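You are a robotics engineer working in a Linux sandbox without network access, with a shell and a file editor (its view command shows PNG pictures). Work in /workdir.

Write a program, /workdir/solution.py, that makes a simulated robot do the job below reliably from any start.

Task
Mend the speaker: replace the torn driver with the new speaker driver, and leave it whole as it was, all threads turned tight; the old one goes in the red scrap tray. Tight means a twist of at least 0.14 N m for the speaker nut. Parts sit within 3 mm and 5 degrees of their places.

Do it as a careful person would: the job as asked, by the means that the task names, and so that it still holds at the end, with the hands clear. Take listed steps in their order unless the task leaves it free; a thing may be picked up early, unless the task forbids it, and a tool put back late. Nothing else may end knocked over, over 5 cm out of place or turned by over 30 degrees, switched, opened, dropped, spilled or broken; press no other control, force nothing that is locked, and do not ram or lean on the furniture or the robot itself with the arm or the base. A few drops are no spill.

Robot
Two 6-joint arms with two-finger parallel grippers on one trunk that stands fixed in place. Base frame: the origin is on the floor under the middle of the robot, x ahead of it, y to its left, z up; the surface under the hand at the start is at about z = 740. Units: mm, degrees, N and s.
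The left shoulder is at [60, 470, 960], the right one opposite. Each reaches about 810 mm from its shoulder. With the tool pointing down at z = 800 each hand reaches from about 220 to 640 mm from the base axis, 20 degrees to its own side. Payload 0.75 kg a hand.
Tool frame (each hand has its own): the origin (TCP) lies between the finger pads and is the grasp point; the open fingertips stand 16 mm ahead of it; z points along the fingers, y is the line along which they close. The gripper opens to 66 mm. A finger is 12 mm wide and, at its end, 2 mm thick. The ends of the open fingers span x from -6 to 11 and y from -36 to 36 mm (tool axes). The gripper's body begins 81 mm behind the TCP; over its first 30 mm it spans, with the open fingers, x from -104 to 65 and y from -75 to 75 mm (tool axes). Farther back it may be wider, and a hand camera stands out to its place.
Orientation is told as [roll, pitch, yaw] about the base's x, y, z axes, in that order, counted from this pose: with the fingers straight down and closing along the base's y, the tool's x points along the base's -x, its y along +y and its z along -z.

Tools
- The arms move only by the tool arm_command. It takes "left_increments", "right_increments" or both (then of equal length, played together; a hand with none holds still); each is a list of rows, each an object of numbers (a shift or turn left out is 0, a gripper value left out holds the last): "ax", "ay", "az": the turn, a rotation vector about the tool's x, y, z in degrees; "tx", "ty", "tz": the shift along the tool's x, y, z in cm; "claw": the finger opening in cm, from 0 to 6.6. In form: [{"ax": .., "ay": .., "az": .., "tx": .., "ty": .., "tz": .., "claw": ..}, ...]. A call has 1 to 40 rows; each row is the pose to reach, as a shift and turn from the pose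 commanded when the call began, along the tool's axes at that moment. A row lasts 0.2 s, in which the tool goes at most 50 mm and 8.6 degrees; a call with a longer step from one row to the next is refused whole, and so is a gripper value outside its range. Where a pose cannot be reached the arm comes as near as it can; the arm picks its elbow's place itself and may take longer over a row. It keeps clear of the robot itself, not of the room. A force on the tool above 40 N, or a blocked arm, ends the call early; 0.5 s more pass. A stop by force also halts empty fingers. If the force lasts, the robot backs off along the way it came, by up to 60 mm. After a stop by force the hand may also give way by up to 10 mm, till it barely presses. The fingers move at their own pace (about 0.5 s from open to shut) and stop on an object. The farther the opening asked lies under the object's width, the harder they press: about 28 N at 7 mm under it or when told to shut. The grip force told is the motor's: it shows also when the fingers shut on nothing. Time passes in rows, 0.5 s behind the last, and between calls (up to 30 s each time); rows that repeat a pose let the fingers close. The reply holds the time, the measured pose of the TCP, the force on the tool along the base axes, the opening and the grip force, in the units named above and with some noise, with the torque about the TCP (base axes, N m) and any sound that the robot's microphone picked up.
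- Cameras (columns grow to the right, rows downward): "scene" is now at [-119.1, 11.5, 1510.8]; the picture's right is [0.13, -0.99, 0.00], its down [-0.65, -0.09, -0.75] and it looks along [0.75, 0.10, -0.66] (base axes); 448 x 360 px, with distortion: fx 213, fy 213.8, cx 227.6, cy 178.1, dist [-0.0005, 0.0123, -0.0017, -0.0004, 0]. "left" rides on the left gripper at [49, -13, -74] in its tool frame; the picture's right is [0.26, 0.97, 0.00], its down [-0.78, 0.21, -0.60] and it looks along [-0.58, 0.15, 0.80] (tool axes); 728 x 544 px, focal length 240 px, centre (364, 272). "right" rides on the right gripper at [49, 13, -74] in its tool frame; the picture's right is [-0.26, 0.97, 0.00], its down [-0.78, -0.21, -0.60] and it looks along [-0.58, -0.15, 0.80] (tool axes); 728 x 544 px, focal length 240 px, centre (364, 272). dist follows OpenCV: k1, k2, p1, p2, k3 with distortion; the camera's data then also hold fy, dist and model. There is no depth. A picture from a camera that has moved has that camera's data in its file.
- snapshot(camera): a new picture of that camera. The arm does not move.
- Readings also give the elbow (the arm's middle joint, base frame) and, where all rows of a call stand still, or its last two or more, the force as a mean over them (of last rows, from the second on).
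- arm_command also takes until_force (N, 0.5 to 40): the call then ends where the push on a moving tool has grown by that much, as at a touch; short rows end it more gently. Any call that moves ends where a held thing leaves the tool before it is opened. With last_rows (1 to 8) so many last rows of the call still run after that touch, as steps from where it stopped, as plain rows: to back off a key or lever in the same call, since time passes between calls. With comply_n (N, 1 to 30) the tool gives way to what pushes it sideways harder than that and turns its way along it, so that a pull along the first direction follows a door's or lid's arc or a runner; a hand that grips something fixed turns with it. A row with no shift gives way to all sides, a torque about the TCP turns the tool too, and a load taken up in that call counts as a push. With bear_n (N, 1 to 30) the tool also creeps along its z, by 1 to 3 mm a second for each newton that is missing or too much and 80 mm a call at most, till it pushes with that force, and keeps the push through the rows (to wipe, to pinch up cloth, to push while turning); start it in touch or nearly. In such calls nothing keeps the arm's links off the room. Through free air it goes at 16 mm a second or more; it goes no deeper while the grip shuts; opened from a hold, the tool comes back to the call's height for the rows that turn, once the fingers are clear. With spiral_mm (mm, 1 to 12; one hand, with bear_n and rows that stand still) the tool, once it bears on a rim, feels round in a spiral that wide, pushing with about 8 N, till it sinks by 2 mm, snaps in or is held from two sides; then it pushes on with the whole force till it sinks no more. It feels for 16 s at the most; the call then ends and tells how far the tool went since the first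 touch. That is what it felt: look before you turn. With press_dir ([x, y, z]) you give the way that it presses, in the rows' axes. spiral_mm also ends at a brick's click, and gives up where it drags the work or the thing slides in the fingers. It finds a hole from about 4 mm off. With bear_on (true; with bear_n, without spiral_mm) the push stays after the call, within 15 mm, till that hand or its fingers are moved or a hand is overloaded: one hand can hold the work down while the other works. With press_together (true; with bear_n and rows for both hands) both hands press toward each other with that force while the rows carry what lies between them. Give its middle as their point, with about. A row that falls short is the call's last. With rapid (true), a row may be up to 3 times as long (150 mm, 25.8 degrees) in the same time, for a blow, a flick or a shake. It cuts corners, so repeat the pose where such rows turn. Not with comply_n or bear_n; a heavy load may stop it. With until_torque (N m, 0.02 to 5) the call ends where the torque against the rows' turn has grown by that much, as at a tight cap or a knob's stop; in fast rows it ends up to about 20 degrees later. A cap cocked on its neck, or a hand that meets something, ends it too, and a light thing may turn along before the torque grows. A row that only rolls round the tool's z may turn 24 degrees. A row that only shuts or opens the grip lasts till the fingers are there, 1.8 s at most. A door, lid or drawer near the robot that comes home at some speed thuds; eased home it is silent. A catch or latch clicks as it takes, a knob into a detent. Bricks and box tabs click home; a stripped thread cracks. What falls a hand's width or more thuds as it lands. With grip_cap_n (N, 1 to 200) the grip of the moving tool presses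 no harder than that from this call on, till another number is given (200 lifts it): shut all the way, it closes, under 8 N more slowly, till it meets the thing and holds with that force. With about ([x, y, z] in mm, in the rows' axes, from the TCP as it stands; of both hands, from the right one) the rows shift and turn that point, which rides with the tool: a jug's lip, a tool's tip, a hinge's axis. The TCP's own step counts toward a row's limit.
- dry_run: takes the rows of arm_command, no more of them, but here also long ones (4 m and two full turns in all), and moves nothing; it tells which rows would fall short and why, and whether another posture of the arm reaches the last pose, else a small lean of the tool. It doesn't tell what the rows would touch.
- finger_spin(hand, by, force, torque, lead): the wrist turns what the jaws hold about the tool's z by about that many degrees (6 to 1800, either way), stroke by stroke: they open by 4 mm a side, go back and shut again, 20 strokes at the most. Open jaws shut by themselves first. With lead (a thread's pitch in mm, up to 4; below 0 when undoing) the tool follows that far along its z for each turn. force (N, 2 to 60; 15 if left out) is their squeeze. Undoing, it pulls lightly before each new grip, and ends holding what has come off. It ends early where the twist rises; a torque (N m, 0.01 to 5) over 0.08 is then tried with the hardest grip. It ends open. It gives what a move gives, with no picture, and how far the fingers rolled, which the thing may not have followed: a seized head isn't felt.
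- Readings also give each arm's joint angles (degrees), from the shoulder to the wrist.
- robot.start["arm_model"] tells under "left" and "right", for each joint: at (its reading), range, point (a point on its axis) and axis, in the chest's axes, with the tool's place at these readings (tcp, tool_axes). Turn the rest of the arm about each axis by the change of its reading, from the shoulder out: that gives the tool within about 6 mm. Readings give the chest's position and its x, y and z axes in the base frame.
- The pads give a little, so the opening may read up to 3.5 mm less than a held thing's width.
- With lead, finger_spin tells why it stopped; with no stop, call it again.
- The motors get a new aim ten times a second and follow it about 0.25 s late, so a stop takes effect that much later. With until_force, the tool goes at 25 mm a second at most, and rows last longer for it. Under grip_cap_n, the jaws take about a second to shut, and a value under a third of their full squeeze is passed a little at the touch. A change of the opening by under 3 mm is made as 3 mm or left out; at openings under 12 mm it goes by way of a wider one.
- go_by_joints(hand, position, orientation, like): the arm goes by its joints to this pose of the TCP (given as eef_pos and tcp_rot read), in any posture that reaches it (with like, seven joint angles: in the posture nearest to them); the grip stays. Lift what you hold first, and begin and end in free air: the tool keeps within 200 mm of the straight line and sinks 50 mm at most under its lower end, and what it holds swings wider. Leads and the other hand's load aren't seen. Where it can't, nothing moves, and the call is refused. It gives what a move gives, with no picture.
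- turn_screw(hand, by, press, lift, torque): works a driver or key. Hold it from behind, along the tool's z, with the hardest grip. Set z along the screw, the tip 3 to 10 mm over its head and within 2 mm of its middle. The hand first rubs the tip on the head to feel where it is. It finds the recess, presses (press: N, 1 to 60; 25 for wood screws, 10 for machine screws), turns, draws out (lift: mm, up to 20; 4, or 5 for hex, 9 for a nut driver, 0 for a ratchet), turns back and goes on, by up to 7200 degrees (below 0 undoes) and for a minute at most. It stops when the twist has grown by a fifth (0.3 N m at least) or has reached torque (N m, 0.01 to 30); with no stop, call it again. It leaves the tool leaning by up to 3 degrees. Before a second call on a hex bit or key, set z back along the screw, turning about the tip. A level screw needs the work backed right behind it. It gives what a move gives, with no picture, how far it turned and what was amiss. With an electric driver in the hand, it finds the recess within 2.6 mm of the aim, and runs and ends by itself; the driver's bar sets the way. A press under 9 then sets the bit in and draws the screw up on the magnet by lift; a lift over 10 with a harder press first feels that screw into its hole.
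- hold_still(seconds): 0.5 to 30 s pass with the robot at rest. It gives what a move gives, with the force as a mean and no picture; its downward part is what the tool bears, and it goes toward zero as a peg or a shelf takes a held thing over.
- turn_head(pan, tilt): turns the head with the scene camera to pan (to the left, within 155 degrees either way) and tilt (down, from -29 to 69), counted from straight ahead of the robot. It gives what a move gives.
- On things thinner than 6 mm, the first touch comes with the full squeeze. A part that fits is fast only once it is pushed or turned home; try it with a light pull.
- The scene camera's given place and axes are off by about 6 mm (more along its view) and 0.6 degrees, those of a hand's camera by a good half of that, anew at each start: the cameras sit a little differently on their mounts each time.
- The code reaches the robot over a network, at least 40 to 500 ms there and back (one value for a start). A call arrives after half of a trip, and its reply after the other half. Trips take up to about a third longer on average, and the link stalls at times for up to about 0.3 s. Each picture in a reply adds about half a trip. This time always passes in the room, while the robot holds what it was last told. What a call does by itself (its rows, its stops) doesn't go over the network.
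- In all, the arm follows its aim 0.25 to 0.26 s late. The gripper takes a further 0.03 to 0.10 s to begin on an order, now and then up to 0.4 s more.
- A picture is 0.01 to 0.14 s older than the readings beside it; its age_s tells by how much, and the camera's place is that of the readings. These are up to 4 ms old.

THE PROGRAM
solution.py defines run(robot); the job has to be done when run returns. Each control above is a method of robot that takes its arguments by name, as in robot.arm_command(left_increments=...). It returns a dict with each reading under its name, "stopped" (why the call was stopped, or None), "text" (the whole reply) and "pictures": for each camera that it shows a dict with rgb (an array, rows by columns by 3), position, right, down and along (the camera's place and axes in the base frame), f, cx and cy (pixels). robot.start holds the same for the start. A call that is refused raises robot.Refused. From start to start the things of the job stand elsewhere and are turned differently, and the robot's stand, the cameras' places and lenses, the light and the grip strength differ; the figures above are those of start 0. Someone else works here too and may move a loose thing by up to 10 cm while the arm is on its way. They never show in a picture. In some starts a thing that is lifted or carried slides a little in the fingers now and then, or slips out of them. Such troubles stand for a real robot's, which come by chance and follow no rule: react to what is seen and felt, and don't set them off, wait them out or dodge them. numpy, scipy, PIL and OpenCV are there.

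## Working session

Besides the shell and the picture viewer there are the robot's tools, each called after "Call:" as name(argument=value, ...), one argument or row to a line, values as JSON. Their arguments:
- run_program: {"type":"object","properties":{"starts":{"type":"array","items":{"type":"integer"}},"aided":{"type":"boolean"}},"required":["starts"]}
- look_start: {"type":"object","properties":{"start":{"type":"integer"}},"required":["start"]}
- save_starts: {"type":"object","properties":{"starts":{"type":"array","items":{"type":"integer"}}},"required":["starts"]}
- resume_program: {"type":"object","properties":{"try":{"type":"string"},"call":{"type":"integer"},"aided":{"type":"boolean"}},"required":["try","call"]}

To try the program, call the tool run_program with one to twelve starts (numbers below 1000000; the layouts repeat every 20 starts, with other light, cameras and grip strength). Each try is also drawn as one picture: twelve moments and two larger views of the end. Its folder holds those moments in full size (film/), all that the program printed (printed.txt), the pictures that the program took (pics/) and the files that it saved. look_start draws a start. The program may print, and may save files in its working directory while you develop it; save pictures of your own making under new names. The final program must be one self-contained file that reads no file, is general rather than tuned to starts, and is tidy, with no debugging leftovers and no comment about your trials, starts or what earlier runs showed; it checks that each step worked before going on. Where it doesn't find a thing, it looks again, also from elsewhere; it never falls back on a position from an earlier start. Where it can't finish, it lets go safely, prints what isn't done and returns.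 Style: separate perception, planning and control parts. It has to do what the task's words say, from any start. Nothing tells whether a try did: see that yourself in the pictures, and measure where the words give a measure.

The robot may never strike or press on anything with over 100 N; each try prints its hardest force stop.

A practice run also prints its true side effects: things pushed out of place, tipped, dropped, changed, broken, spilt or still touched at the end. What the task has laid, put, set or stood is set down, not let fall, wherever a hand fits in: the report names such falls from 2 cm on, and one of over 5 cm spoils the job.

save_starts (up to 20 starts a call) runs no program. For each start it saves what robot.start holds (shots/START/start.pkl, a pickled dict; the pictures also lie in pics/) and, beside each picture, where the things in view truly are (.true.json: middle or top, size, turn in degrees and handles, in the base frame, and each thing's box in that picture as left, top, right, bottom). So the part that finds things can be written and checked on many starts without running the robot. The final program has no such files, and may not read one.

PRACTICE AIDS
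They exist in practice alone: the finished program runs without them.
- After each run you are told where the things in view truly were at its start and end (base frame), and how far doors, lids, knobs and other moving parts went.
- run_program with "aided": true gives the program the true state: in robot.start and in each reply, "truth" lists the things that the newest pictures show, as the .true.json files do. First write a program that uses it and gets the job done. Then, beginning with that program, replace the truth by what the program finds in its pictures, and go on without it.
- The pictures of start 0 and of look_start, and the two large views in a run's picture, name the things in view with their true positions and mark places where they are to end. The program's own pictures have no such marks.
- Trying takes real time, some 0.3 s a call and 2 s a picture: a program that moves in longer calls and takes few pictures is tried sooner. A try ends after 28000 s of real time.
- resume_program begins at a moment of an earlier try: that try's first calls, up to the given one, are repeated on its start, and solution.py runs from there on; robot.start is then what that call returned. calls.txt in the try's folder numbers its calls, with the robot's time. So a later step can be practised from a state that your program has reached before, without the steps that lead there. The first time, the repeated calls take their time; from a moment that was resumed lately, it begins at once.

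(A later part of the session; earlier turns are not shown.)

```bash
cd /workdir && cat src/24_fit.py src/26_survey.py src/28_sight.py
```

```text
# =============================================================================
# Perception: finding a part in a picture
# =============================================================================

BOARD_COLOUR = np.array([120.0, 155.0, 134.0])


def ramp(values, low, high):
    return np.clip((values - low) / (high - low), 0, 1)


def board_colour(rgb):
    """The green board's colour in this picture, or None if too little of it shows."""
    pixels = rgb[::4, ::4].reshape(-1, 3) + 1.0
    u, v = np.log(pixels[:, 1] / pixels[:, 0]), np.log(pixels[:, 2] / pixels[:, 1])
    green = pixels[(u - v > 0.2) & (u > 0.08) & (u < 0.7) & (v < 0.08) & (pixels[:, 1] > 45)]
    if len(green) < 120:
        return None
    return np.median(green / green[:, 1:2], axis=0) * np.percentile(green[:, 1], 65)


def colour_layers(rgb, board):
    """How much each pixel looks like each of the parts' materials."""
    level = np.log(rgb * (BOARD_COLOUR / board).astype(np.float32) + 4)
    u, v = level[..., 1] - level[..., 0], level[..., 2] - level[..., 1]
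    lit = ramp(level.max(axis=2), 2.9, 3.4)
    solid = ramp(np.hypot(u - 0.25, v + 0.14), 0.08, 0.24)
    return np.dstack([
        solid,
        solid * ramp(-level[..., 1], -5.1, -4.85),
        ramp(u, 0.3, 0.6) * ramp(v, -0.17, -0.05) * lit,
        1.6 * level.mean(axis=2),
        ramp(-v, 0.3, 0.8) * ramp(u, -0.7, -0.5) * lit,
        ramp(-u, 0.1, 0.4) * ramp(-v, 0.1, 0.35) * lit,
        ramp(-u, 0.4, 0.8) * ramp(v, -0.45, -0.25) * lit]).astype(np.float32)


class View:
    """One picture, with the camera's pose and the solids that ride with the camera, posed in its frame."""

    def __init__(self, picture, camera, board, screens=()):
        self.lens, self.camera, self.screens = Lens(picture), camera, list(screens)
        rgb = picture["rgb"]
        if "dist" in picture:
            given = np.array([[picture["f"], 0, picture["cx"]], [0, picture["fy"], picture["cy"]], [0, 0, 1]])
            wanted = np.array([[picture["f"], 0, picture["cx"]], [0, picture["f"], picture["cy"]], [0, 0, 1]])
            rgb = cv2.undistort(rgb, given, np.array(picture["dist"], float), None, wanted)
        self.rgb = cv2.GaussianBlur(rgb.astype(np.float32), (0, 0), 0.8)
        self.light = cv2.GaussianBlur(rgb.astype(np.float32) ** 2.2, (0, 0), 0.8)
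        self.layers = colour_layers(self.rgb, board)

    def project(self, points):
        return self.lens.project(self.camera, points)

    def shows(self, points, screens=()):
        """Which of these points lie in the picture with nothing before them."""
        seen = self.lens.inside(self.project(points)) & (self.camera.local(points)[:, 2] > 15)
        for solid, pose in [(solid, self.camera @ pose) for solid, pose in self.screens] + list(screens):
            seen &= ~solid.hides(pose, self.camera.p, points)
        return seen

    def layer_at(self, points, layer):
        """A colour layer's values at these points; NaN outside the picture."""
        pixels = self.project(points)
        index = np.clip(np.rint(pixels).astype(int), 0, self.lens.size - 1)
        return np.where(self.lens.inside(pixels, 0), self.layers[index[..., 1], index[..., 0], layer], np.nan)

    def clear(self, points):
        """A quick test for many points: does the sight to the table there pass the fingers?"""
        if not hasattr(self, "open_sight"):
            grid = np.dstack(np.meshgrid(*(np.arange(4, n + 8, 8) for n in self.lens.size)))
            far = 130 * self.lens.rays(Pose(), grid.reshape(-1, 2))
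            hidden = [solid.hides(pose, np.zeros(3), far) for solid, pose in self.screens]
            self.open_sight = ~np.any(hidden + [np.zeros(len(far), bool)], axis=0).reshape(grid.shape[:2])
        index = np.clip(self.project(points).astype(int), 0, self.lens.size - 1) // 8
        return self.open_sight[index[..., 1], index[..., 0]]


class Match:
    """An outline laid on a picture: its pose, how many edge points showed and which share of them fit.

    What the edges alone say about a step s from that pose: they cost s.weight.s - 2 pull.s.
    """

    def __init__(self, pose, count=0, share=0.0, weight=None, pull=None):
        self.pose, self.count, self.share, self.weight, self.pull = pose, count, share, weight, pull

    @property
    def merit(self):
        return self.share * self.count / (self.count + 6)


def rough_scores(view, outline, pose, steps, reach):
    """How well the outline suits the colours when the pose is moved by each of the steps."""
    axes = Rotation.from_rotvec(steps[:, 3:], degrees=True).as_matrix() @ pose.R
    origins = pose.p + steps[:, :3]
    high, low = (np.einsum("kij,nj->kni", axes, points, optimize=True) + origins[:, None] for points in (
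        outline.points + outline.high * np.minimum(outline.depth, reach)[:, None],
        outline.points + outline.low * reach))
    contrast = np.clip(view.layer_at(high, outline.layer) - view.layer_at(low, outline.layer), -1, 1)
    seen = outline.faces(np.einsum("kji,kj->ki", axes, view.camera.p - origins))
    seen &= np.isfinite(contrast) & view.clear(low)
    return np.where(seen, contrast, 0).sum(axis=1) / (seen.sum(axis=1) + 0.12 * len(outline))


def rough_poses(view, outline, pose, spread, keep=3):
    """The likeliest few poses within a covariance, by drawing many and breeding the best."""
    rng = np.random.default_rng(0)
    outline = outline[::max(1, len(outline) // 90)]
    values, vectors = np.linalg.eigh(spread)
    root = vectors * np.sqrt(np.maximum(values, 0))
    size = np.abs(outline.points).max()
    effect = np.linalg.norm(root * np.repeat([1, np.radians(size)], 3)[:, None], axis=0) + 1e-9
    pixel = np.linalg.norm(pose.p - view.camera.p) / view.lens.f
    reach = float(np.clip(effect.max(), 2.0, max(min(outline.depth.max(), 12.0), 2 * pixel)))
    draws = rng.normal(size=(int(np.clip(300 * effect.max() / reach, 300, 6000)), 6)) * 1.4
    draws[0] = 0
    while True:
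        scores = rough_scores(view, outline, pose, draws @ root.T, reach) - 0.004 * (draws ** 2).sum(axis=1)
        best = []
        for draw in draws[np.argsort(-scores)[:200]]:
            if all(np.abs((draw - other) * effect).max() > reach for other in best):
                best.append(draw)
        if reach <= max(2.0, 1.5 * pixel):
            return [pose.moved(root @ draw) for draw in best[:keep]]
        parents = np.repeat(best[:12], 70, axis=0)
        draws = np.vstack([best[:12], parents + rng.normal(size=parents.shape) * np.minimum(0.6 * reach / effect, 0.7)])
        reach *= 0.65


def edge_shifts(view, outline, pose, reach, screens):
    """Looks across each visible edge point: the points, their normals in the picture,
    how far off the edge lies along these and whether there is one."""
    outline = outline[outline.faces(pose.local(view.camera.p))]
    outline = outline[view.shows(pose.apply(outline.points), screens)]
    if len(outline) == 0:
        return np.zeros((0, 3)), np.zeros((0, 2)), np.zeros(0), np.zeros(0, bool)
    pixels, along, inward, outward = (view.project(pose.apply(outline.points + 0.1 * way))
                                      for way in (0, outline.tangents, outline.high, outline.low))
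    along = unit(along - pixels)
    normals = along[:, ::-1] * [-1, 1]
    normals *= np.sign(((outward - inward) * normals).sum(axis=1))[:, None]

    def across(image, places):
        spots = pixels[:, None] + places[..., None] * normals[:, None]
        return sum(sample(image, spots + k * along[:, None]) for k in (-1, 0, 1)) / 3

    places = np.arange(-reach - 2, reach + 2.01, 0.5)
    layers = np.concatenate([across(view.layers[..., k:k + 4].copy(), places) for k in (0, 4)], axis=2)
    profiles = layers[np.arange(len(outline)), :, outline.layer]
    falls = np.minimum(profiles[:, :-6] - profiles[:, 6:], 1.2) * (1 - 0.3 * (places[3:-3] / reach) ** 2)
    shifts, strength = peaks(falls, places[3:-3])
    near = np.arange(-2.5, 2.6, 0.5)
    colours = across(view.light, shifts[:, None] + near)
    extra, _ = peaks(np.linalg.norm(colours[:, 4:] - colours[:, :-4], axis=2), near[2:-2])
    return pose.apply(outline.points), normals, shifts + extra, strength > 0.16


def refine(view, outline, pose, prior, spread, screens):
    """Draws a pose onto the edges in the picture."""
    stiffness = np.linalg.inv(spread + 1e-4 * np.eye(6))
    for reach in (7, 5, 3, 2.5, 2.5):
        points, normals, shifts, found = edge_shifts(view, outline, pose, reach, screens)
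        if found.sum() < 6:
            return Match(pose)
        pixels = view.project(points)
        ways = list(np.eye(3)) + [np.radians(np.cross(axis, points - pose.p)) for axis in np.eye(3)]
        slopes = np.array([((view.project(points + 0.01 * way) - pixels) * normals).sum(axis=1) for way in ways]).T * 100
        trust = found * min(1.0, 40 / found.sum()) / 0.4 ** 2
        step = np.zeros(6)
        for scale in np.array([3.0, 1.5, 1.0, 1.0]) * reach / 5:
            weights = trust / (1 + ((slopes @ step - shifts) / scale) ** 2)
            weight, pull = slopes.T @ (slopes * weights[:, None]), slopes.T @ (weights * shifts)
            step = np.linalg.solve(weight + stiffness, pull - stiffness @ prior.step_to(pose))
        pose = pose.moved(step)
    fitting = found & (np.abs(slopes @ step - shifts) < 1.0)
    return Match(pose, len(points), float(fitting.mean()), weight, pull - weight @ step)


def find(view, outline, pose, spread, screens=()):
    """The best match of an outline near a pose. The spread is a covariance of steps, or six
    standard deviations; screens are the solids, with their poses, that may hide some of it."""
    spread = np.diag(np.square(spread)) if np.ndim(spread) == 1 else spread
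    matches = [refine(view, outline, start, pose, spread, screens)
               for start in [pose] + rough_poses(view, outline, pose, spread)]
    return max(matches, key=lambda match: match.merit)


def sweep(view, thing, centre, radius, screens, keep=5):
    """The likeliest few places for a thing that stands level with centre, within radius of it."""
    outline = thing.outline[::max(1, len(thing.outline) // 50)]
    reach = min(0.45 * thing.half[1], 13.0)
    line = np.arange(-radius, radius + 1, 1.2 * reach)
    shifts = np.array([(x, y, 0.0) for x in line for y in line if np.hypot(x, y) <= radius])
    shifts = shifts[view.shows(centre.p + shifts + UP * thing.height, screens)]
    yaws = [0.0] if thing.round else np.arange(-90.0, 90.0, 10.0)
    steps = np.array([np.r_[shift, 0, 0, yaw] for yaw in yaws for shift in shifts]).reshape(-1, 6)
    scores = np.concatenate([rough_scores(view, outline, centre, steps[k:k + 3000], reach)
                             for k in range(0, len(steps), 3000)] or [[]])
    best = []
    for step in steps[np.argsort(-scores)[:400]]:
        if all(np.linalg.norm(step[:2] - other[:2]) > 1.5 * thing.half[1] for other in best):
            best.append(step)
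    return [centre.moved(step) for step in best[:keep]]


# =============================================================================
# Perception: keeping track of the things and of the arms' misreading
# =============================================================================

MISREADING = np.array([1.5, 1.5, 2.0, 3.0, 3.0, 2.5])    # of each joint, in degrees
DRIFT = np.array([0.012, 0.015, 0.015, 0.02, 0.02, 0.015])  # its change over a degree of travel
LEVEL = [0, 1, 5]                                        # the steps open to a thing that stands
FIT_ERROR = np.array([0.25, 0.25, 0.6, 0.4, 0.4, 0.1])   # of a match, at the thing's top


class Survey:
    """A Kalman filter over each joint's misreading and each standing thing's x, y and yaw.

    Things stand level on known heights, so each look at one also tells how the arm is misread.
    """

    def __init__(self, hands, things):
        self.hands, self.things = hands, things
        self.slots = {hand: 6 * k + np.arange(6) for k, hand in enumerate(hands)}
        self.slots.update({thing: 6 * len(hands) + 3 * k + np.arange(3) for k, thing in enumerate(things)})
        self.doubt = np.diag(np.r_[np.tile(MISREADING ** 2, len(hands)), np.zeros(3 * len(things))])
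        self.postures = {hand: hand.q.copy() for hand in hands}

    def follow(self, hand):
        """Allows for the misreading having changed with the posture."""
        travel = np.abs(hand.q - self.postures[hand])
        travel[1:5] += 0.5 * travel[1:].max()
        slot = self.slots[hand]
        self.doubt[slot, slot] += DRIFT ** 2 * travel
        self.postures[hand] = hand.q.copy()

    def carried(self, hand, point):
        """The step that each degree of misreading gives to a point that rides with the hand."""
        tool, jacobian = hand.chain.forward(hand.q + hand.offset)
        jacobian[:3] += np.radians(np.cross(jacobian[3:].T, point - tool.p).T)
        slopes = np.zeros((6, len(self.doubt)))
        slopes[:, self.slots[hand]] = jacobian
        return slopes

    def apparent(self, hand, thing):
        """How each unknown moves the thing as the hand's camera sees it."""
        slopes = -self.carried(hand, thing.pose.p)
        slopes[LEVEL, self.slots[thing]] = 1.0
        return slopes

    def spread(self, hand, thing):
        """The covariance of the step from where the camera should see the thing to where it does."""
        slopes, errors = self.apparent(hand, thing), np.diag(FIT_ERROR)
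        errors[:3, 3:] = np.radians(np.cross(errors[3:, 3:], -0.8 * thing.height * UP).T)
        return slopes @ self.doubt @ slopes.T + errors @ errors.T

    def place(self, thing, pose, error, hand=None):
        """Starts a thing afresh at a pose, which may have been told by a hand."""
        thing.pose = Pose.level(pose.p, pose.yaw)
        change = np.eye(len(self.doubt))
        change[self.slots[thing]] = self.carried(hand, pose.p)[LEVEL] if hand else 0.0
        self.doubt = change @ self.doubt @ change.T
        self.loosen(thing, error)

    def face(self, thing, yaw):
        """Of a long thing's two like ends, counts as its front the one that points nearer to yaw."""
        thing.pose = Pose.level(thing.pose.p, yaw + wrap(thing.pose.yaw - yaw, 180.0))

    def loosen(self, thing, error):
        """Allows for the thing having shifted by about error mm, and turned to match."""
        slot = self.slots[thing]
        self.doubt[slot, slot] += np.square([error, error, 0.0 if thing.round else min(0.7 * error, 20.0)])

    def swing(self, thing, pivot, angle):
        """Allows for the thing having turned by about this angle round a point."""
        step = angle * np.r_[np.radians(np.cross(UP, thing.pose.p - pivot))[:2], 1.0]
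        self.doubt[np.ix_(self.slots[thing], self.slots[thing])] += np.outer(step, step)

    def learn(self, hand, thing, match):
        """Takes in a match from the picture that this hand has just taken."""
        seen = hand.pose.inverse() @ match.pose
        total = np.zeros(len(self.doubt))
        for _ in range(3):
            slopes = self.apparent(hand, thing)
            step = thing.pose.step_to(hand.pose @ seen) + slopes @ total
            gain = self.doubt @ slopes.T @ np.linalg.inv(np.eye(6) + match.weight @ self.spread(hand, thing))
            change = gain @ (match.weight @ step + match.pull) - total
            self.shift(change)
            total += change
        self.doubt -= gain @ match.weight @ slopes @ self.doubt
        self.doubt = (self.doubt + self.doubt.T) / 2

    def shift(self, change):
        for hand in self.hands:
            hand.offset = hand.offset + change[self.slots[hand]]
        for thing in self.things:
            if thing.pose is not None:
                x, y, yaw = change[self.slots[thing]]
                thing.pose = thing.pose.moved(np.array([x, y, 0, 0, 0, yaw]))


# =============================================================================
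# Perception: looking
# =============================================================================

FAIR, SURE = 0.5, 0.72      # merits of a match: enough where a thing is expected, and anywhere
REGION = Pose((450.0, 0.0, 0.0))


class Sight:
    """Takes pictures and keeps the survey up to date with them."""

    def __init__(self, robot, survey, kit):
        self.robot, self.survey, self.kit = robot, survey, kit
        self.mounts = {hand: fit_mount(hand.side, robot.start["pictures"][hand.side], hand.opening)
                       for hand in survey.hands}
        self.boards = {}

    def picture(self, camera):
        reply = self.robot.snapshot(camera=camera)
        picture = reply["pictures"][camera]
        board = board_colour(picture["rgb"])
        if board is not None:
            self.boards[camera] = board
        return reply, picture, self.boards.get(camera, BOARD_COLOUR)

    def overview(self):
        """A view of the scene camera."""
        _, picture, board = self.picture("scene")
        return View(picture, told_pose(picture), board)

    def spot(self, view, thing, level):
        """Looks for a thing in a view of the scene camera, and enters its rough place."""
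        screens = self.kit.screens(thing)
        matches = [find(view, thing.outline, pose, [7, 7, 1, 0.3, 0.3, 0 if thing.round else 6], screens)
                   for pose in sweep(view, thing, REGION.raised(level).spun(90), 520, screens)]
        best = max(matches, key=lambda match: match.merit, default=Match(None))
        note("SPOT", thing.name, [(m.pose.p[:2].round(), round(m.pose.yaw), m.count, round(m.share, 2)) for m in matches])  # DBG
        if best.merit >= FAIR:
            self.survey.place(thing, Pose.level([*best.pose.p[:2], level], best.pose.yaw), 20.0)
        return best.merit >= FAIR

    def view(self, hand):
        """A view of a hand's camera."""
        reply, picture, board = self.picture(hand.side)
        hand.absorb_picture(picture)
        self.survey.follow(hand)
        if self.mounts[hand][1] < 0.7 and hand.held is None:
            self.mounts[hand] = max(self.mounts[hand], fit_mount(hand.side, picture, hand.opening), key=lambda fit: fit[1])
        mount = self.mounts[hand][0]
        view = View(picture, hand.pose @ mount, board, [(solid, mount.inverse()) for solid in finger_solids(hand.opening)])
        view.raw = (picture, hand.q.copy(), reply.get("truth"))  # DBG
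        return view

    def in_sight(self, hand, view, thing):
        """Poses the view by what is known now; returns what may hide the thing in it."""
        view.camera = hand.pose @ self.mounts[hand][0]
        held = [(hand.held.solid, hand.pose @ hand.hold)] if hand.held else []
        return self.kit.screens(thing) + held

    def observe(self, hand, view, thing, radius=130.0):
        """Looks for a standing thing where it should be, then round about; tells whether it was found."""
        screens, spread = self.in_sight(hand, view, thing), self.survey.spread(hand, thing)
        match = find(view, thing.outline, thing.pose, spread, screens)
        if match.merit < SURE and radius:
            wider = spread + np.diag(np.square([8, 8, 0, 0, 0, 0 if thing.round else 6]))
            others = [find(view, thing.outline, pose, wider, screens)
                      for pose in sweep(view, thing, thing.pose, radius, screens)]
            match = max([match] + [other for other in others if other.merit > max(SURE, match.merit + 0.1)],
                        key=lambda one: one.merit)
        step = thing.pose.step_to(match.pose)
        surprise = step @ np.linalg.solve(spread, step)
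        show(view, hand, thing, thing.outline, match, screens, f"step {step.round(1)} surprise {surprise:.0f}")  # DBG
        if match.merit < (SURE if surprise > 40 else FAIR):
            return False
        if surprise > 40:
            self.survey.place(thing, Pose.level([*match.pose.p[:2], thing.pose.p[2]], match.pose.yaw), 20.0, hand)
        self.survey.learn(hand, thing, match)
        verify(view, hand, thing)  # DBG
        return True

    def look(self, hand, thing, radius=130.0):
        return self.observe(hand, self.view(hand), thing, radius)

    def inspect(self, hand, view, standing=False):
        """Finds how the held thing lies in the fingers; tells whether it was found.

        A picture tells little about distance. So a thing that still stands keeps its known
        height, and one that has been carried is taken to have slid along the fingers.
        """
        view.camera = self.mounts[hand][0]
        best = Match(hand.hold)
        spreads = (([2.5, 0.3, 0.2, 0.5, 0.5, 0.7], [8, 0.5, 0.5, 1.5, 1.5, 1.5]) if standing else
                   ([0.3, 0.2, 1.5, 0.4, 0.8, 0.5], [3, 0.5, 6, 1.5, 10, 1.5]))
        for spread in spreads:
            match = find(view, hand.held.outline, hand.hold, spread)
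            best = match if match.merit > best.merit + 0.08 else best
            if best.merit > SURE:
                break
        show(view, hand, hand.held, hand.held.outline, best, (), f"held {hand.hold.step_to(best.pose).round(1)}")  # DBG
        if best.merit >= FAIR:
            hand.hold = best.pose
        return best.merit >= FAIR

    def part_error(self, hand, view, part):
        """How far a seated part lies from its seat: a step in the speaker's axes; None if it does not show."""
        screens = self.in_sight(hand, view, self.kit.speaker)
        seat = self.kit.where(part)
        outline = part.outline[part.outline.layer != SOLID] if part is not self.kit.grille else part.outline
        match = find(view, outline, seat, [2.5, 2.5, 6, 3, 3, 0 if part.round else 2], screens)
        error = (seat.step_to(match.pose).reshape(2, 3) @ seat.R).ravel()
        show(view, hand, part, outline, match, screens, f"part {error.round(1)}")  # DBG
        return error if match.merit >= FAIR else None

    def torn_well(self, hand, view):
        """Along the open speaker, where the torn driver sits; None if neither well shows it."""
        self.in_sight(hand, view, self.kit.speaker)
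        merits = {x: find(view, TORN_TOP.at(x, DRIVER_SEAT), self.kit.speaker.pose, [2, 2, 1, 0.5, 0.5, 1]).merit
                  for x in (-WELL_X, WELL_X)}
        note("WELLS", merits)  # DBG
        best = max(merits, key=merits.get)
        return best if merits[best] > max(FAIR, merits[-best] + 0.2) else None
```

```bash
cd /workdir && cat src/30_plan.py; cat lg.sh lg2.sh
```

```text
# =============================================================================
# Planning: where things go
# =============================================================================

WORK_PLACE = (355.0, 95.0)      # both hands reach the speaker here
RELAY_PLACE = (330.0, 20.0)     # and small parts about here
CELL = 5.0


class Bench:
    """Where there is room on the board, from a view of the scene camera."""

    def __init__(self, view, kit):
        self.kit = kit
        x, y = np.meshgrid(np.arange(200, 680, CELL), np.arange(-330, 600, CELL), indexing="ij")
        self.cells = np.dstack([x, y, np.full(x.shape, BOARD)])
        green = cv2.medianBlur(np.uint8(view.layer_at(self.cells, SOLID) < 0.5), 5)
        _, labels, stats, _ = cv2.connectedComponentsWithStats(green)
        if len(stats) < 2:
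            raise Trouble("the work board was not found")
        green = labels == 1 + stats[1:, cv2.CC_STAT_AREA].argmax()
        board = cv2.fillConvexPoly(np.zeros(x.shape, np.uint8), cv2.convexHull(np.argwhere(green)[:, ::-1].astype(np.int32)), 1)
        hidden = ~view.shows(self.cells.reshape(-1, 3), kit.screens(kit.tray)).reshape(x.shape)
        free = cv2.morphologyEx(np.uint8(green | hidden), cv2.MORPH_CLOSE, np.ones((15, 15), np.uint8)) & board
        self.free = free & np.roll(free, -6, axis=0)    # keeps off what stands at the back

    def covered(self, footprints):
        """The cells under any of these things at these poses."""
        cover = np.zeros(self.free.shape, bool)
        for thing, pose in footprints:
            cover |= (np.abs(pose.local(self.cells)[..., :2]) <= thing.half + CELL / 2).all(axis=2)
        return np.uint8(cover)

    def place(self, thing, near, usable, footprints=(), yaws=(90.0, 0.0), margin=22.0):
        """The free place for a thing that is nearest to a point and passes a test, or None."""
        cover = self.covered([(other, other.pose) for other in self.kit.standing(thing)] + list(footprints))
        places = []
        for rank, yaw in enumerate(yaws):
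            half = thing.half[::-1] if yaw else thing.half
            on_board, in_the_way = (np.ones(2 * np.ceil((half + extra) / CELL).astype(int) + 1, np.uint8) for extra in (3, margin))
            fits = cv2.erode(self.free, on_board, borderValue=0) > cv2.dilate(cover, in_the_way)
            places += [(np.linalg.norm(point[:2] - near) + 40 * rank, yaw, *point) for point in self.cells[::2, ::2][fits[::2, ::2]]]
        poses = (Pose.level(point, yaw) for _, yaw, *point in sorted(places))
        return next((pose for pose in poses if usable(pose)), None)

    def work_place(self):
        """Where the speaker is opened: on the board, near the place that both hands reach."""
        fits = cv2.erode(self.free, np.ones((15, 39), np.uint8), borderValue=0) > 0
        if not fits.any():
            raise Trouble("there is no room on the work board")
        return Pose.level(min(self.cells[fits], key=lambda point: np.linalg.norm(point[:2] - WORK_PLACE)), 90.0)


def touches(thing, footprints, margin=10.0):
    """Does a round thing stand within margin of any of these things at these poses?"""
    return any(other.solid.gaps(pose, thing.pose.p + UP) < thing.half[0] + margin for other, pose in footprints)


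def work_footprints(kit, work):
    """What has to be clear for opening the speaker: its place and the lane of the hand that holds it down."""
    return [(kit.speaker, work @ Pose((x, y, 0))) for x, y in ((5, -17), (5, 17), (-85, -17), (-85, 17))]


def skyline(kit, start, end):
    """The height of what stands near the way between two points."""
    way = np.linspace(start, end, 20)
    tops = [thing.pose.p[2] + thing.height for thing in kit.standing()
            if thing.solid.gaps(thing.pose, way * [1, 1, 0] + UP * (thing.pose.p[2] + 1)).min() < 130]
    return max(tops + [BOARD])


# =============================================================================
# Planning: how things are gripped
# =============================================================================

OPEN = 66.0
STRETCH = 596.0     # the longest safe way from shoulder to wrist
FINGERTIP = 16.0    # how far ahead of the TCP the fingers end
BODY_POINTS = np.array([(x, y, -81) for x in np.linspace(-104, 65, 8) for y in np.linspace(-75, 75, 7)]
                       + [(x, y, -68) for x in (35, 62) for y in (-25, 0, 25)])


def grip_pose(thing, spin=0.0, lean=0.0):
    """The tool's pose in the frame of a thing that it grips."""
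    return tool_pose(UP * thing.tip_z, spin, lean) @ Pose((-12 * np.sin(np.radians(lean)), 0, -FINGERTIP))


def opening_for(thing):
    return min(OPEN, thing.width + 16.0)


def finger_points(opening):
    corners = np.minimum(np.vstack(FINGER_PARTS), 42) + [0, opening / 2, 0]
    points = ((corners[:, None] + corners[None]) / 2).reshape(-1, 3)
    return np.vstack([points, points * MIRROR])


def grip_effort(kit, hand, thing, place, grip):
    """How far the wrist has to roll for a grip on a thing at a place; infinite if it cannot be done."""
    tool = place @ grip
    if max(np.linalg.norm(hand.chain.wrist(tool.raised(rise))) for rise in (0, 70)) > STRETCH - 6:
        return np.inf
    points = tool.apply(np.vstack([BODY_POINTS, finger_points(opening_for(thing))]))
    obstacles = [other for other in kit.standing(thing, kit.tray) if other.solid.gaps(other.pose, place.p + UP) > 0]
    if (thing.solid.gaps(place, tool.apply(BODY_POINTS)).min() < 3
            or any(other.solid.gaps(other.pose, points).min() < 6 for other in obstacles)):
        return np.inf
    q = hand.chain.posture(tool)
    return abs(q[5]) if hand.chain.slack(q) > 5 and q[4] > 15 else np.inf


class Carry:
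    """A plan to take a thing somewhere: the hand, its grip in the thing's frame, the place
    to go to, and by how much more a round thing is turned on the way."""

    def __init__(self, hand, thing, grip, target, spin=0.0):
        self.hand, self.thing, self.grip, self.target, self.spin = hand, thing, grip, target, spin


def plan_carry(kit, hand, thing, target, into_speaker=False):
    """A carry of a thing by this hand to a target, or None.

    On the speaker the hand stands upright, with its camera looking along it.
    """
    source = kit.where(thing)
    spins = range(0, 360, 30) if thing.round else (0, 180)
    leans = (0,) if into_speaker else (0, 15, 25, 33, 42, 50) if thing.round else (0, 10, -10, 20, -20)
    for lean in leans:
        take, give = ({spin: grip_effort(kit, hand, thing, place, grip_pose(thing, spin, lean))
                       for spin in ((0,) if fixed else spins)}
                      for place, fixed in ((source, thing.seated), (target, into_speaker)))
        effort, first, last = min(((take[a] + give[b], a, b) for a in take for b in give if thing.round or a == b))
        if np.isfinite(effort):
            return Carry(hand, thing, grip_pose(thing, first, lean), target, last - first)
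    return None


def can_take(kit, hand, thing, place):
    """Could this hand, standing upright, pick the thing up from that place?"""
    spins = range(0, 360, 45) if thing.round else (0,)
    return any(np.isfinite(grip_effort(kit, hand, thing, place, grip_pose(thing, spin))) for spin in spins)


def can_put(kit, hand, thing, place):
    """Could this hand bring the thing to that place?"""
    if hand.held is thing:
        return np.isfinite(grip_effort(kit, hand, thing, place, hand.hold.inverse()))
    if hand.held or kit.where(thing) is None or np.linalg.norm(place.p - hand.chain.shoulder) > 730:
        return False
    return plan_carry(kit, hand, thing, place) is not None


def plan_handing(bench, hands, thing, taker, near, footprints=()):
    """A hand and a free place for it to put a thing, from where the taker can pick it up; or None."""
    kit = bench.kit
    for giver in sorted(hands, key=lambda hand: np.linalg.norm(hand.chain.shoulder[:2] - near)):
        if giver.held is thing or kit.where(thing) and can_put(kit, giver, thing, kit.where(thing)):
            place = bench.place(thing, near, lambda pose: can_take(kit, taker, thing, pose)
                                and can_put(kit, giver, thing, pose), footprints)
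            if place:
                return giver, place
    return None


def viewpoint(hand, point, rise, spin=0.0):
    """A pose from which a hand's camera has a point in sight, about rise mm under the fingers."""
    way = (point - hand.chain.shoulder) * [1, 1, 0]
    distance = np.linalg.norm(way)
    back = distance - np.clip(distance, 240.0, 500.0)
    heading = np.degrees(np.arctan2(way[1], way[0]))
    return tool_pose(point - back * unit(way) + UP * rise, heading + spin * (back == 0),
                     np.degrees(np.arctan2(back, rise + 75.0)))


def gripped_pose(thing, seen):
    """A thing's pose in the tool's frame once the fingers have centred and squared it."""
    up = unit(seen.R[:, 2] * [1, 0, 1])
    side = unit(np.cross(up, seen.R[:, 0]) if thing.round else seen.R[:, 1] * [0, 1, 0])
    return Pose(seen.p * [1, 0, 1], np.c_[np.cross(side, up), side, up])
# lg.sh [dir] [grep -v pattern]
d=${1:-$(ls -d runs/* | tail -1)}; d=$(ls -d $d runs/$d* 2>/dev/null | tail -1); sed "s/\.0,/,/g; s/  */ /g; s/\[ /[/g; s/ \]/]/g; s/; the commanded pose.*//; s/(the readings are from after the stop)//" $d/log.txt | cut -c1-260; tail $d/printed.txt
# lg2.sh run from to : terse call lines
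sh lg.sh $1 > /dev/null; d=$(ls -d runs/$1* | tail -1)
sed -n "/ #$2 /,/ #$3 /p" $d/log.txt | sed "s/\.0\([ ,>]\)/\1/g; s/  */ /g; s/\[ /[/g; s/ \]/]/g; s/; the commanded pose.*//; s/(the readings are from after the stop)//; s/ t=[0-9.]*//; s/{'until_torque': \([0-9.]*\)}/UT\1/; s/stopped in row \([0-9]*\) ([a-z]* hand):/STOP\1/; s/<body/<b/; s/<clamp/<c/; s/<nut [0-9]* [0-9]* 756[^>]*>//g" | grep -v '^ at \|^ settle' | cut -c1-${4:-220}
```

```bash
cd /workdir; sh lg.sh 028_start5 | grep -v '^ [lr] #' | grep -v '^ at \|^ settle' | sed -n '/STEP 2 /,$p' | grep -v '^SEE' | cut -c1-200
```

```text
==== STEP 2 taking the grille off call 41 real 105 cpu 17
==== STEP 3 taking the first nut off call 76 real 210 cpu 20
 proud 0.17
 proud 0.77
 proud 1.37
 proud 1.97
 proud 2.56
 proud 3.16
 proud 3.76
 proud 4.36
 proud 4.96
 proud 5.56
PULL 5.7 [3.8 -5.1 -0.8]
==== STEP 4 taking the second nut off call 134 real 379 cpu 24
 proud 0.18
 proud 0.78
 proud 1.38
 proud 1.98
 proud 2.58
 proud 3.17
 proud 3.77
 proud 4.37
 proud 4.97
 proud 5.57
PULL 5.1 [0.6 -1.1 -1.2]
==== STEP 5 taking the clamp plate off call 193 real 572 cpu 28
==== STEP 6 finding the torn driver call 208 real 609 cpu 30
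WELLS {-27.0: 0.9047619047619048, 27.0: 0.0}
==== STEP 7 putting the torn driver in the scrap tray call 210 real 612 cpu 31
==== STEP 8 fitting the new driver call 231 real 663 cpu 35
STAGE 16.0 (0, 0) [-1.3 2.7 9. 0.7 0.4 0.3] [2.2 -1.9 -1.3] true [1. 1.4 11.] yaw -168.0 tilt 0 body [357, 82, 789.0] -87.0 0
STAGE 6 (0, 0) [-1.1 2.5 -0.1 0.6 0.5 0.2] [-0.1 -1.2 -1.9] true [1. 1.4 1.] yaw -169.0 tilt 0 body [357, 82, 789.0] -87.0 0
==== STEP 9 fitting the clamp plate call 258 real 757 cpu 42
STAGE 18.0 (0, 0) [-1.6 2. 11.7 0.9 0.6 0.] [-0.7 -0.8 -0.8] true [1. -0. 13.5] yaw -88.0 tilt 1 body [356, 82, 789.0] -88.0 0
STAGE 6 (0, 0) [-1.9 1.5 -1.1 0.8 0.5 -0.1] [1.4 -1.5 -1.2] true [1. 1. 0.5] yaw -88.0 tilt 1 body [357, 82, 789.0] -88.0 0
==== STEP 10 screwing the first nut on call 281 real 839 cpu 47
STAGE 4.0 (0, 0) [-2.8 1. 1.1 0.6 0.2 -0.4] [-3.5 3.1 -0.5] true [-0. 0.2 5.] yaw 43.0 tilt 0 body [355, 82, 789.0] -89.0 0
STAGE 4.0 (2, 0) [0.1 3.5 4.7 0.4 0. 0.] [-0.5 0.3 5.7] true [2.9 -2.8 9.] yaw 43.0 tilt 0 body [355, 82, 789.0] -89.0 0
STAGE 4.0 (-2, 0) [0. -0.5 4.6 0.3 -0. -0.] [-0.1 0.5 5.2] true [-1.1 -2.8 9.] yaw 43.0 tilt 0 body [355, 82, 789.0] -89.0 0
STAGE 4.0 (0, 2) [-2.1 1.1 3.4 0.2 -0.1 0.1] [-1.9 1.4 1.9] true [1. -0.8 8.] yaw 44.0 tilt 0 body [355, 82, 789.0] -89.0 0
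STAGE 4.0 (0, -2) [1.4 1. 4.6 0.3 0. -0.] [-0.1 -1.3 5.4] true [0.9 -4.8 9.] yaw 44.0 tilt 2 body [355, 81, 789.0] -89.0 0
STAGE 4.0 (0, 0) [-3. 1.7 0.9 0.6 0.3 -0.6] [-2. 2.5 -0.8] true [0. -0. 5.] yaw 43.0 tilt 0 body [354, 82, 789.0] -90.0 0
PULL 0.9 [4.2 -5.7 -3.2]
 proud 3.77
 proud 3.17
 proud 2.58
 proud 1.98
 proud 1.38
 proud 0.78
 proud 0.5
==== STEP 11 screwing the second nut on and tight call 349 real 1235 cpu 56
TROUBLE the speaker was not where it had been
STAGE 4.0 (0, 0) [-3.5 2.8 -1.6 1.1 0.9 0.] [-1.3 2.1 -1.] true [0.1 8.2 12.] yaw 1.0 tilt 1 body [338, 62, 789.0] -104.0 0
PULL 3.6 [-1.7 2.1 -1.4]
TROUBLE a nut did not catch its thread
STAGE 4.0 (0, 0) [-3.7 3.9 -0.7 1. 1. -0.1] [-2.1 2.4 -1.1] true [2. 4.6 9.] yaw -2.0 tilt 1 body [338, 62, 789.0] -104.0 0
PULL 5.0 [-1.1 0.5 -0.4]
TROUBLE a nut did not catch its thread
STAGE 4.0 (0, 0) [-1.4 1.5 0.1 0.4 0.5 -0.2] [1.1 -0.1 1.2] true [0.6 2.1 9.] yaw -2.0 tilt 1 body [338, 62, 789.0] -104.0 0
PULL 0.9 [0. 0.7 -3.6]
 proud 3.82
 proud 3.22
 proud 2.63
 proud 2.03
 proud 1.43
 proud 0.83
 proud 0.33
 proud 0.2
==== STEP 12 screwing the first nut tight call 443 real 1664 cpu 74
 proud -0.06
 proud -0.2
==== STEP 13 pressing the grille on call 465 real 1761 cpu 75
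STAGE 33.0 (0, 0) [-2.7 1.9 27.7 0.8 0.6 0.1] [0.5 -1.4 -0.7] true [1.6 3.2 26.] yaw -96.0 tilt 1 body [336, 61, 789.0] -97.0 0
STAGE 24.0 (0, 0) [-1.9 3.3 16.5 1.2 0.8 0.1] [1.4 -1.3 -1.6] true [2.6 3.3 15.] yaw -96.0 tilt 2 body [336, 61, 789.0] -97.0 0
STAGE 15.0 (0, 0) [-0.8 2.8 9.5 0.9 0.4 0.1] [2.7 -4.1 -0.9] true [2.7 2.4 7.] yaw -96.0 tilt 1 body [336, 61, 789.0] -97.0 0
==== STEP 14 putting the speaker back call 499 real 1871 cpu 82
==== STEP 15 drawing the hands back call 516 real 1938 cpu 86
The speaker is mended and the torn driver lies in the scrap tray.
```

```bash
cd /workdir && sh lg.sh 028_start13 | grep -v '^ [lr] #' | grep -v '^ at \|^ settle' | grep -v '^SEE' | cut -c1-200
```

```text
==== STEP 0 finding the speaker and the new driver call 0 real 0 cpu 1
SPOT speaker [(array([479., 179.]), 47, 136, 0.8), (array([360., -332.]), 147, 66, 0.32), (array([478., 179.]), 47, 136, 0.81), (array([658., -17.]), 89, 122, 0.33), (array([483., 93.]), 138, 136, 0.3
SPOT new driver [(array([531., -110.]), 90, 66, 0.82), (array([219., 322.]), 90, 65, 0.35), (array([499., -378.]), 90, 66, 0.38), (array([700., 16.]), 90, 66, 0.29), (array([230., 235.]), 90, 65, 0.2)
SPOT scrap tray [(array([465., -394.]), 145, 89, 0.85), (array([443., -377.]), 57, 71, 0.48), (array([491., -359.]), 145, 88, 0.36)]
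==== STEP 1 bringing the speaker within reach of both hands call 8 real 21 cpu 10
==== STEP 2 taking the grille off call 44 real 113 cpu 17
==== STEP 3 taking the first nut off call 81 real 217 cpu 20
 proud 0.18
 proud 0.77
 proud 1.37
 proud 1.97
 proud 2.57
 proud 3.17
 proud 3.77
 proud 4.36
TROUBLE the fingers did not hold the nut
 proud 4.55
 proud 5.14
 proud 5.6
PULL 6.3 [-3.4 3.7 -0.5]
==== STEP 4 taking the second nut off call 157 real 463 cpu 25
 proud 0.2
 proud 0.8
 proud 1.4
 proud 1.99
 proud 2.59
 proud 3.19
 proud 3.79
 proud 4.38
 proud 4.98
 proud 5.58
PULL 5.2 [2. -1.4 -0.9]
==== STEP 5 taking the clamp plate off call 216 real 656 cpu 29
==== STEP 6 finding the torn driver call 232 real 702 cpu 32
WELLS {-27.0: 0.9047619047619048, 27.0: 0.0}
==== STEP 7 putting the torn driver in the scrap tray call 234 real 707 cpu 33
TROUBLE the fingers did not get the torn driver
TROUBLE the fingers did not get the torn driver
==== STEP 8 fitting the new driver call 281 real 806 cpu 41
STAGE 16.0 (0, 0) [-2.1 2.3 10.2 0.7 0.5 -0.2] [2. -4.6 -0.6] true [0.7 0.8 12.] yaw 26.0 tilt 1 body [342, 94, 789.0] -97.0 0
STAGE 6 (0, 0) [-3.5 2.6 0.1 0.8 0.6 -0.2] [-2.1 1.3 -2.2] true [0.7 0.3 3.] yaw 26.0 tilt 1 body [341, 94, 789.0] -98.0 0
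==== STEP 9 fitting the clamp plate call 308 real 902 cpu 48
STAGE 18.0 (0, 0) [-2.2 1.1 12.1 0.6 0.5 -0.2] [1.1 -2.4 -1.4] true [0. 0. 12.5] yaw -98.0 tilt 1 body [340, 95, 789.0] -98.0 0
STAGE 6 (0, 0) [-2.4 1.3 0.5 0.6 0.4 -0.2] [0.7 -0.3 -1.7] true [1. 0.1 1.5] yaw -98.0 tilt 1 body [340, 95, 789.0] -98.0 0
==== STEP 10 screwing the first nut on call 333 real 977 cpu 53
STAGE 4.0 (0, 0) [-1.9 0.1 0.5 0.3 0.3 0.1] [3.5 -6.8 4.3] true [0.3 0.3 5.] yaw 89.0 tilt 0 body [340, 95, 789.0] -98.0 0
STAGE 4.0 (2, 0) [-3.1 1.4 2.7 0.2 0.3 -0.3] [-1.7 1.8 -0.5] true [0.1 0.1 7.] yaw 90.0 tilt 1 body [339, 95, 789.0] -99.0 0
STAGE 4.0 (-2, 0) [-1.9 -1.5 4.1 0.2 0.3 -0.2] [0.5 -0.1 5.3] true [-2.5 -2.4 9.] yaw 93.0 tilt 1 body [339, 95, 789.0] -99.0 0
STAGE 4.0 (0, 2) [-4.7 1.4 0.9 0.6 0.3 -0.2] [0.1 -0.6 0.3] true [0.1 -1.1 5.] yaw 94.0 tilt 0 body [338, 95, 789.0] -100.0 0
STAGE 4.0 (0, -2) [1.7 -0.4 4.3 0. 0.1 0.1] [0. -0.1 3.6] true [-0.8 -7.4 9.] yaw 94.0 tilt 0 body [338, 95, 789.0] -100.0 0
STAGE 4.0 (0, 0) [-2.1 0.4 0.3 0.2 0.1 -0.3] [-0.6 -1.2 1.8] true [-0. -0.2 5.] yaw 92.0 tilt 0 body [338, 95, 789.0] -100.0 0
PULL 0.7 [-1.2 2.3 -6.3]
 proud 3.8
 proud 3.2
 proud 2.6
TROUBLE the fingers did not hold the nut
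 proud 2.01
 proud 1.41
 proud 0.81
 proud 0.5
==== STEP 11 screwing the second nut on and tight call 417 real 1348 cpu 60
STAGE 4.0 (0, 0) [-2.3 0.5 0.7 0.3 0.4 -0.2] [1.1 -2.4 0.7] true [1. -0.5 5.] yaw 15.0 tilt 0 body [313, 91, 789.0] -88.0 0
STAGE 4.0 (2, 0) [-1.1 2.6 4.6 0.1 0.1 -0.2] [0.1 -0.4 4.5] true [3. -0.5 9.] yaw 15.0 tilt 0 body [313, 91, 789.0] -88.0 0
STAGE 4.0 (-2, 0) [-3.3 -0.6 0.6 0.6 0.4 -0.1] [0.8 -1.9 0.7] true [0.1 0.6 5.] yaw 15.0 tilt 0 body [312, 91, 789.0] -88.0 0
STAGE 4.0 (0, 2) [-4.7 0.5 0.8 0.3 0.2 -0.4] [-0.2 0.7 0.] true [1.1 -0.7 5.] yaw 15.0 tilt 0 body [311, 91, 789.0] -87.0 0
STAGE 4.0 (0, -2) [-0.2 0.8 4.3 0.3 0.2 -0.1] [-0.8 1. 5.6] true [0.9 -4.7 9.] yaw 15.0 tilt 0 body [311, 91, 789.0] -87.0 0
STAGE 4.0 (0, 0) [0.6 -0.6 4.3 -0.1 -0.1 -0.3] [1.5 -0.8 6.3] true [-1.1 -3.6 9.] yaw 16.0 tilt 0 body [311, 91, 789.0] -87.0 0
STAGE 4.0 (2, 0) [-2.3 1.5 0.4 0.2 0.4 -0.3] [1.1 -2. 0.] true [0.1 -0.7 5.] yaw 16.0 tilt 0 body [311, 92, 789.0] -87.0 0
PULL 0.7 [0.9 0.1 -4.2]
 proud 3.79
 proud 3.19
 proud 2.59
 proud 1.99
 proud 1.4
 proud 0.8
 proud 0.2
 proud -0.11
 proud -0.2
TROUBLE the fingers did not hold the nut
 proud -0.36
TROUBLE the fingers did not hold the nut
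 proud -0.52
 proud -0.6
TROUBLE the fingers did not hold the nut
 proud -0.78
 proud -0.89
TROUBLE the fingers did not hold the nut
 proud -1.14
TROUBLE the fingers did not hold the nut
Stopped, as the fingers did not hold the nut. Not done: screwing the second nut on and tight; screwing the first nut tight; pressing the grille on; putting the speaker back; drawing the hands back.
```

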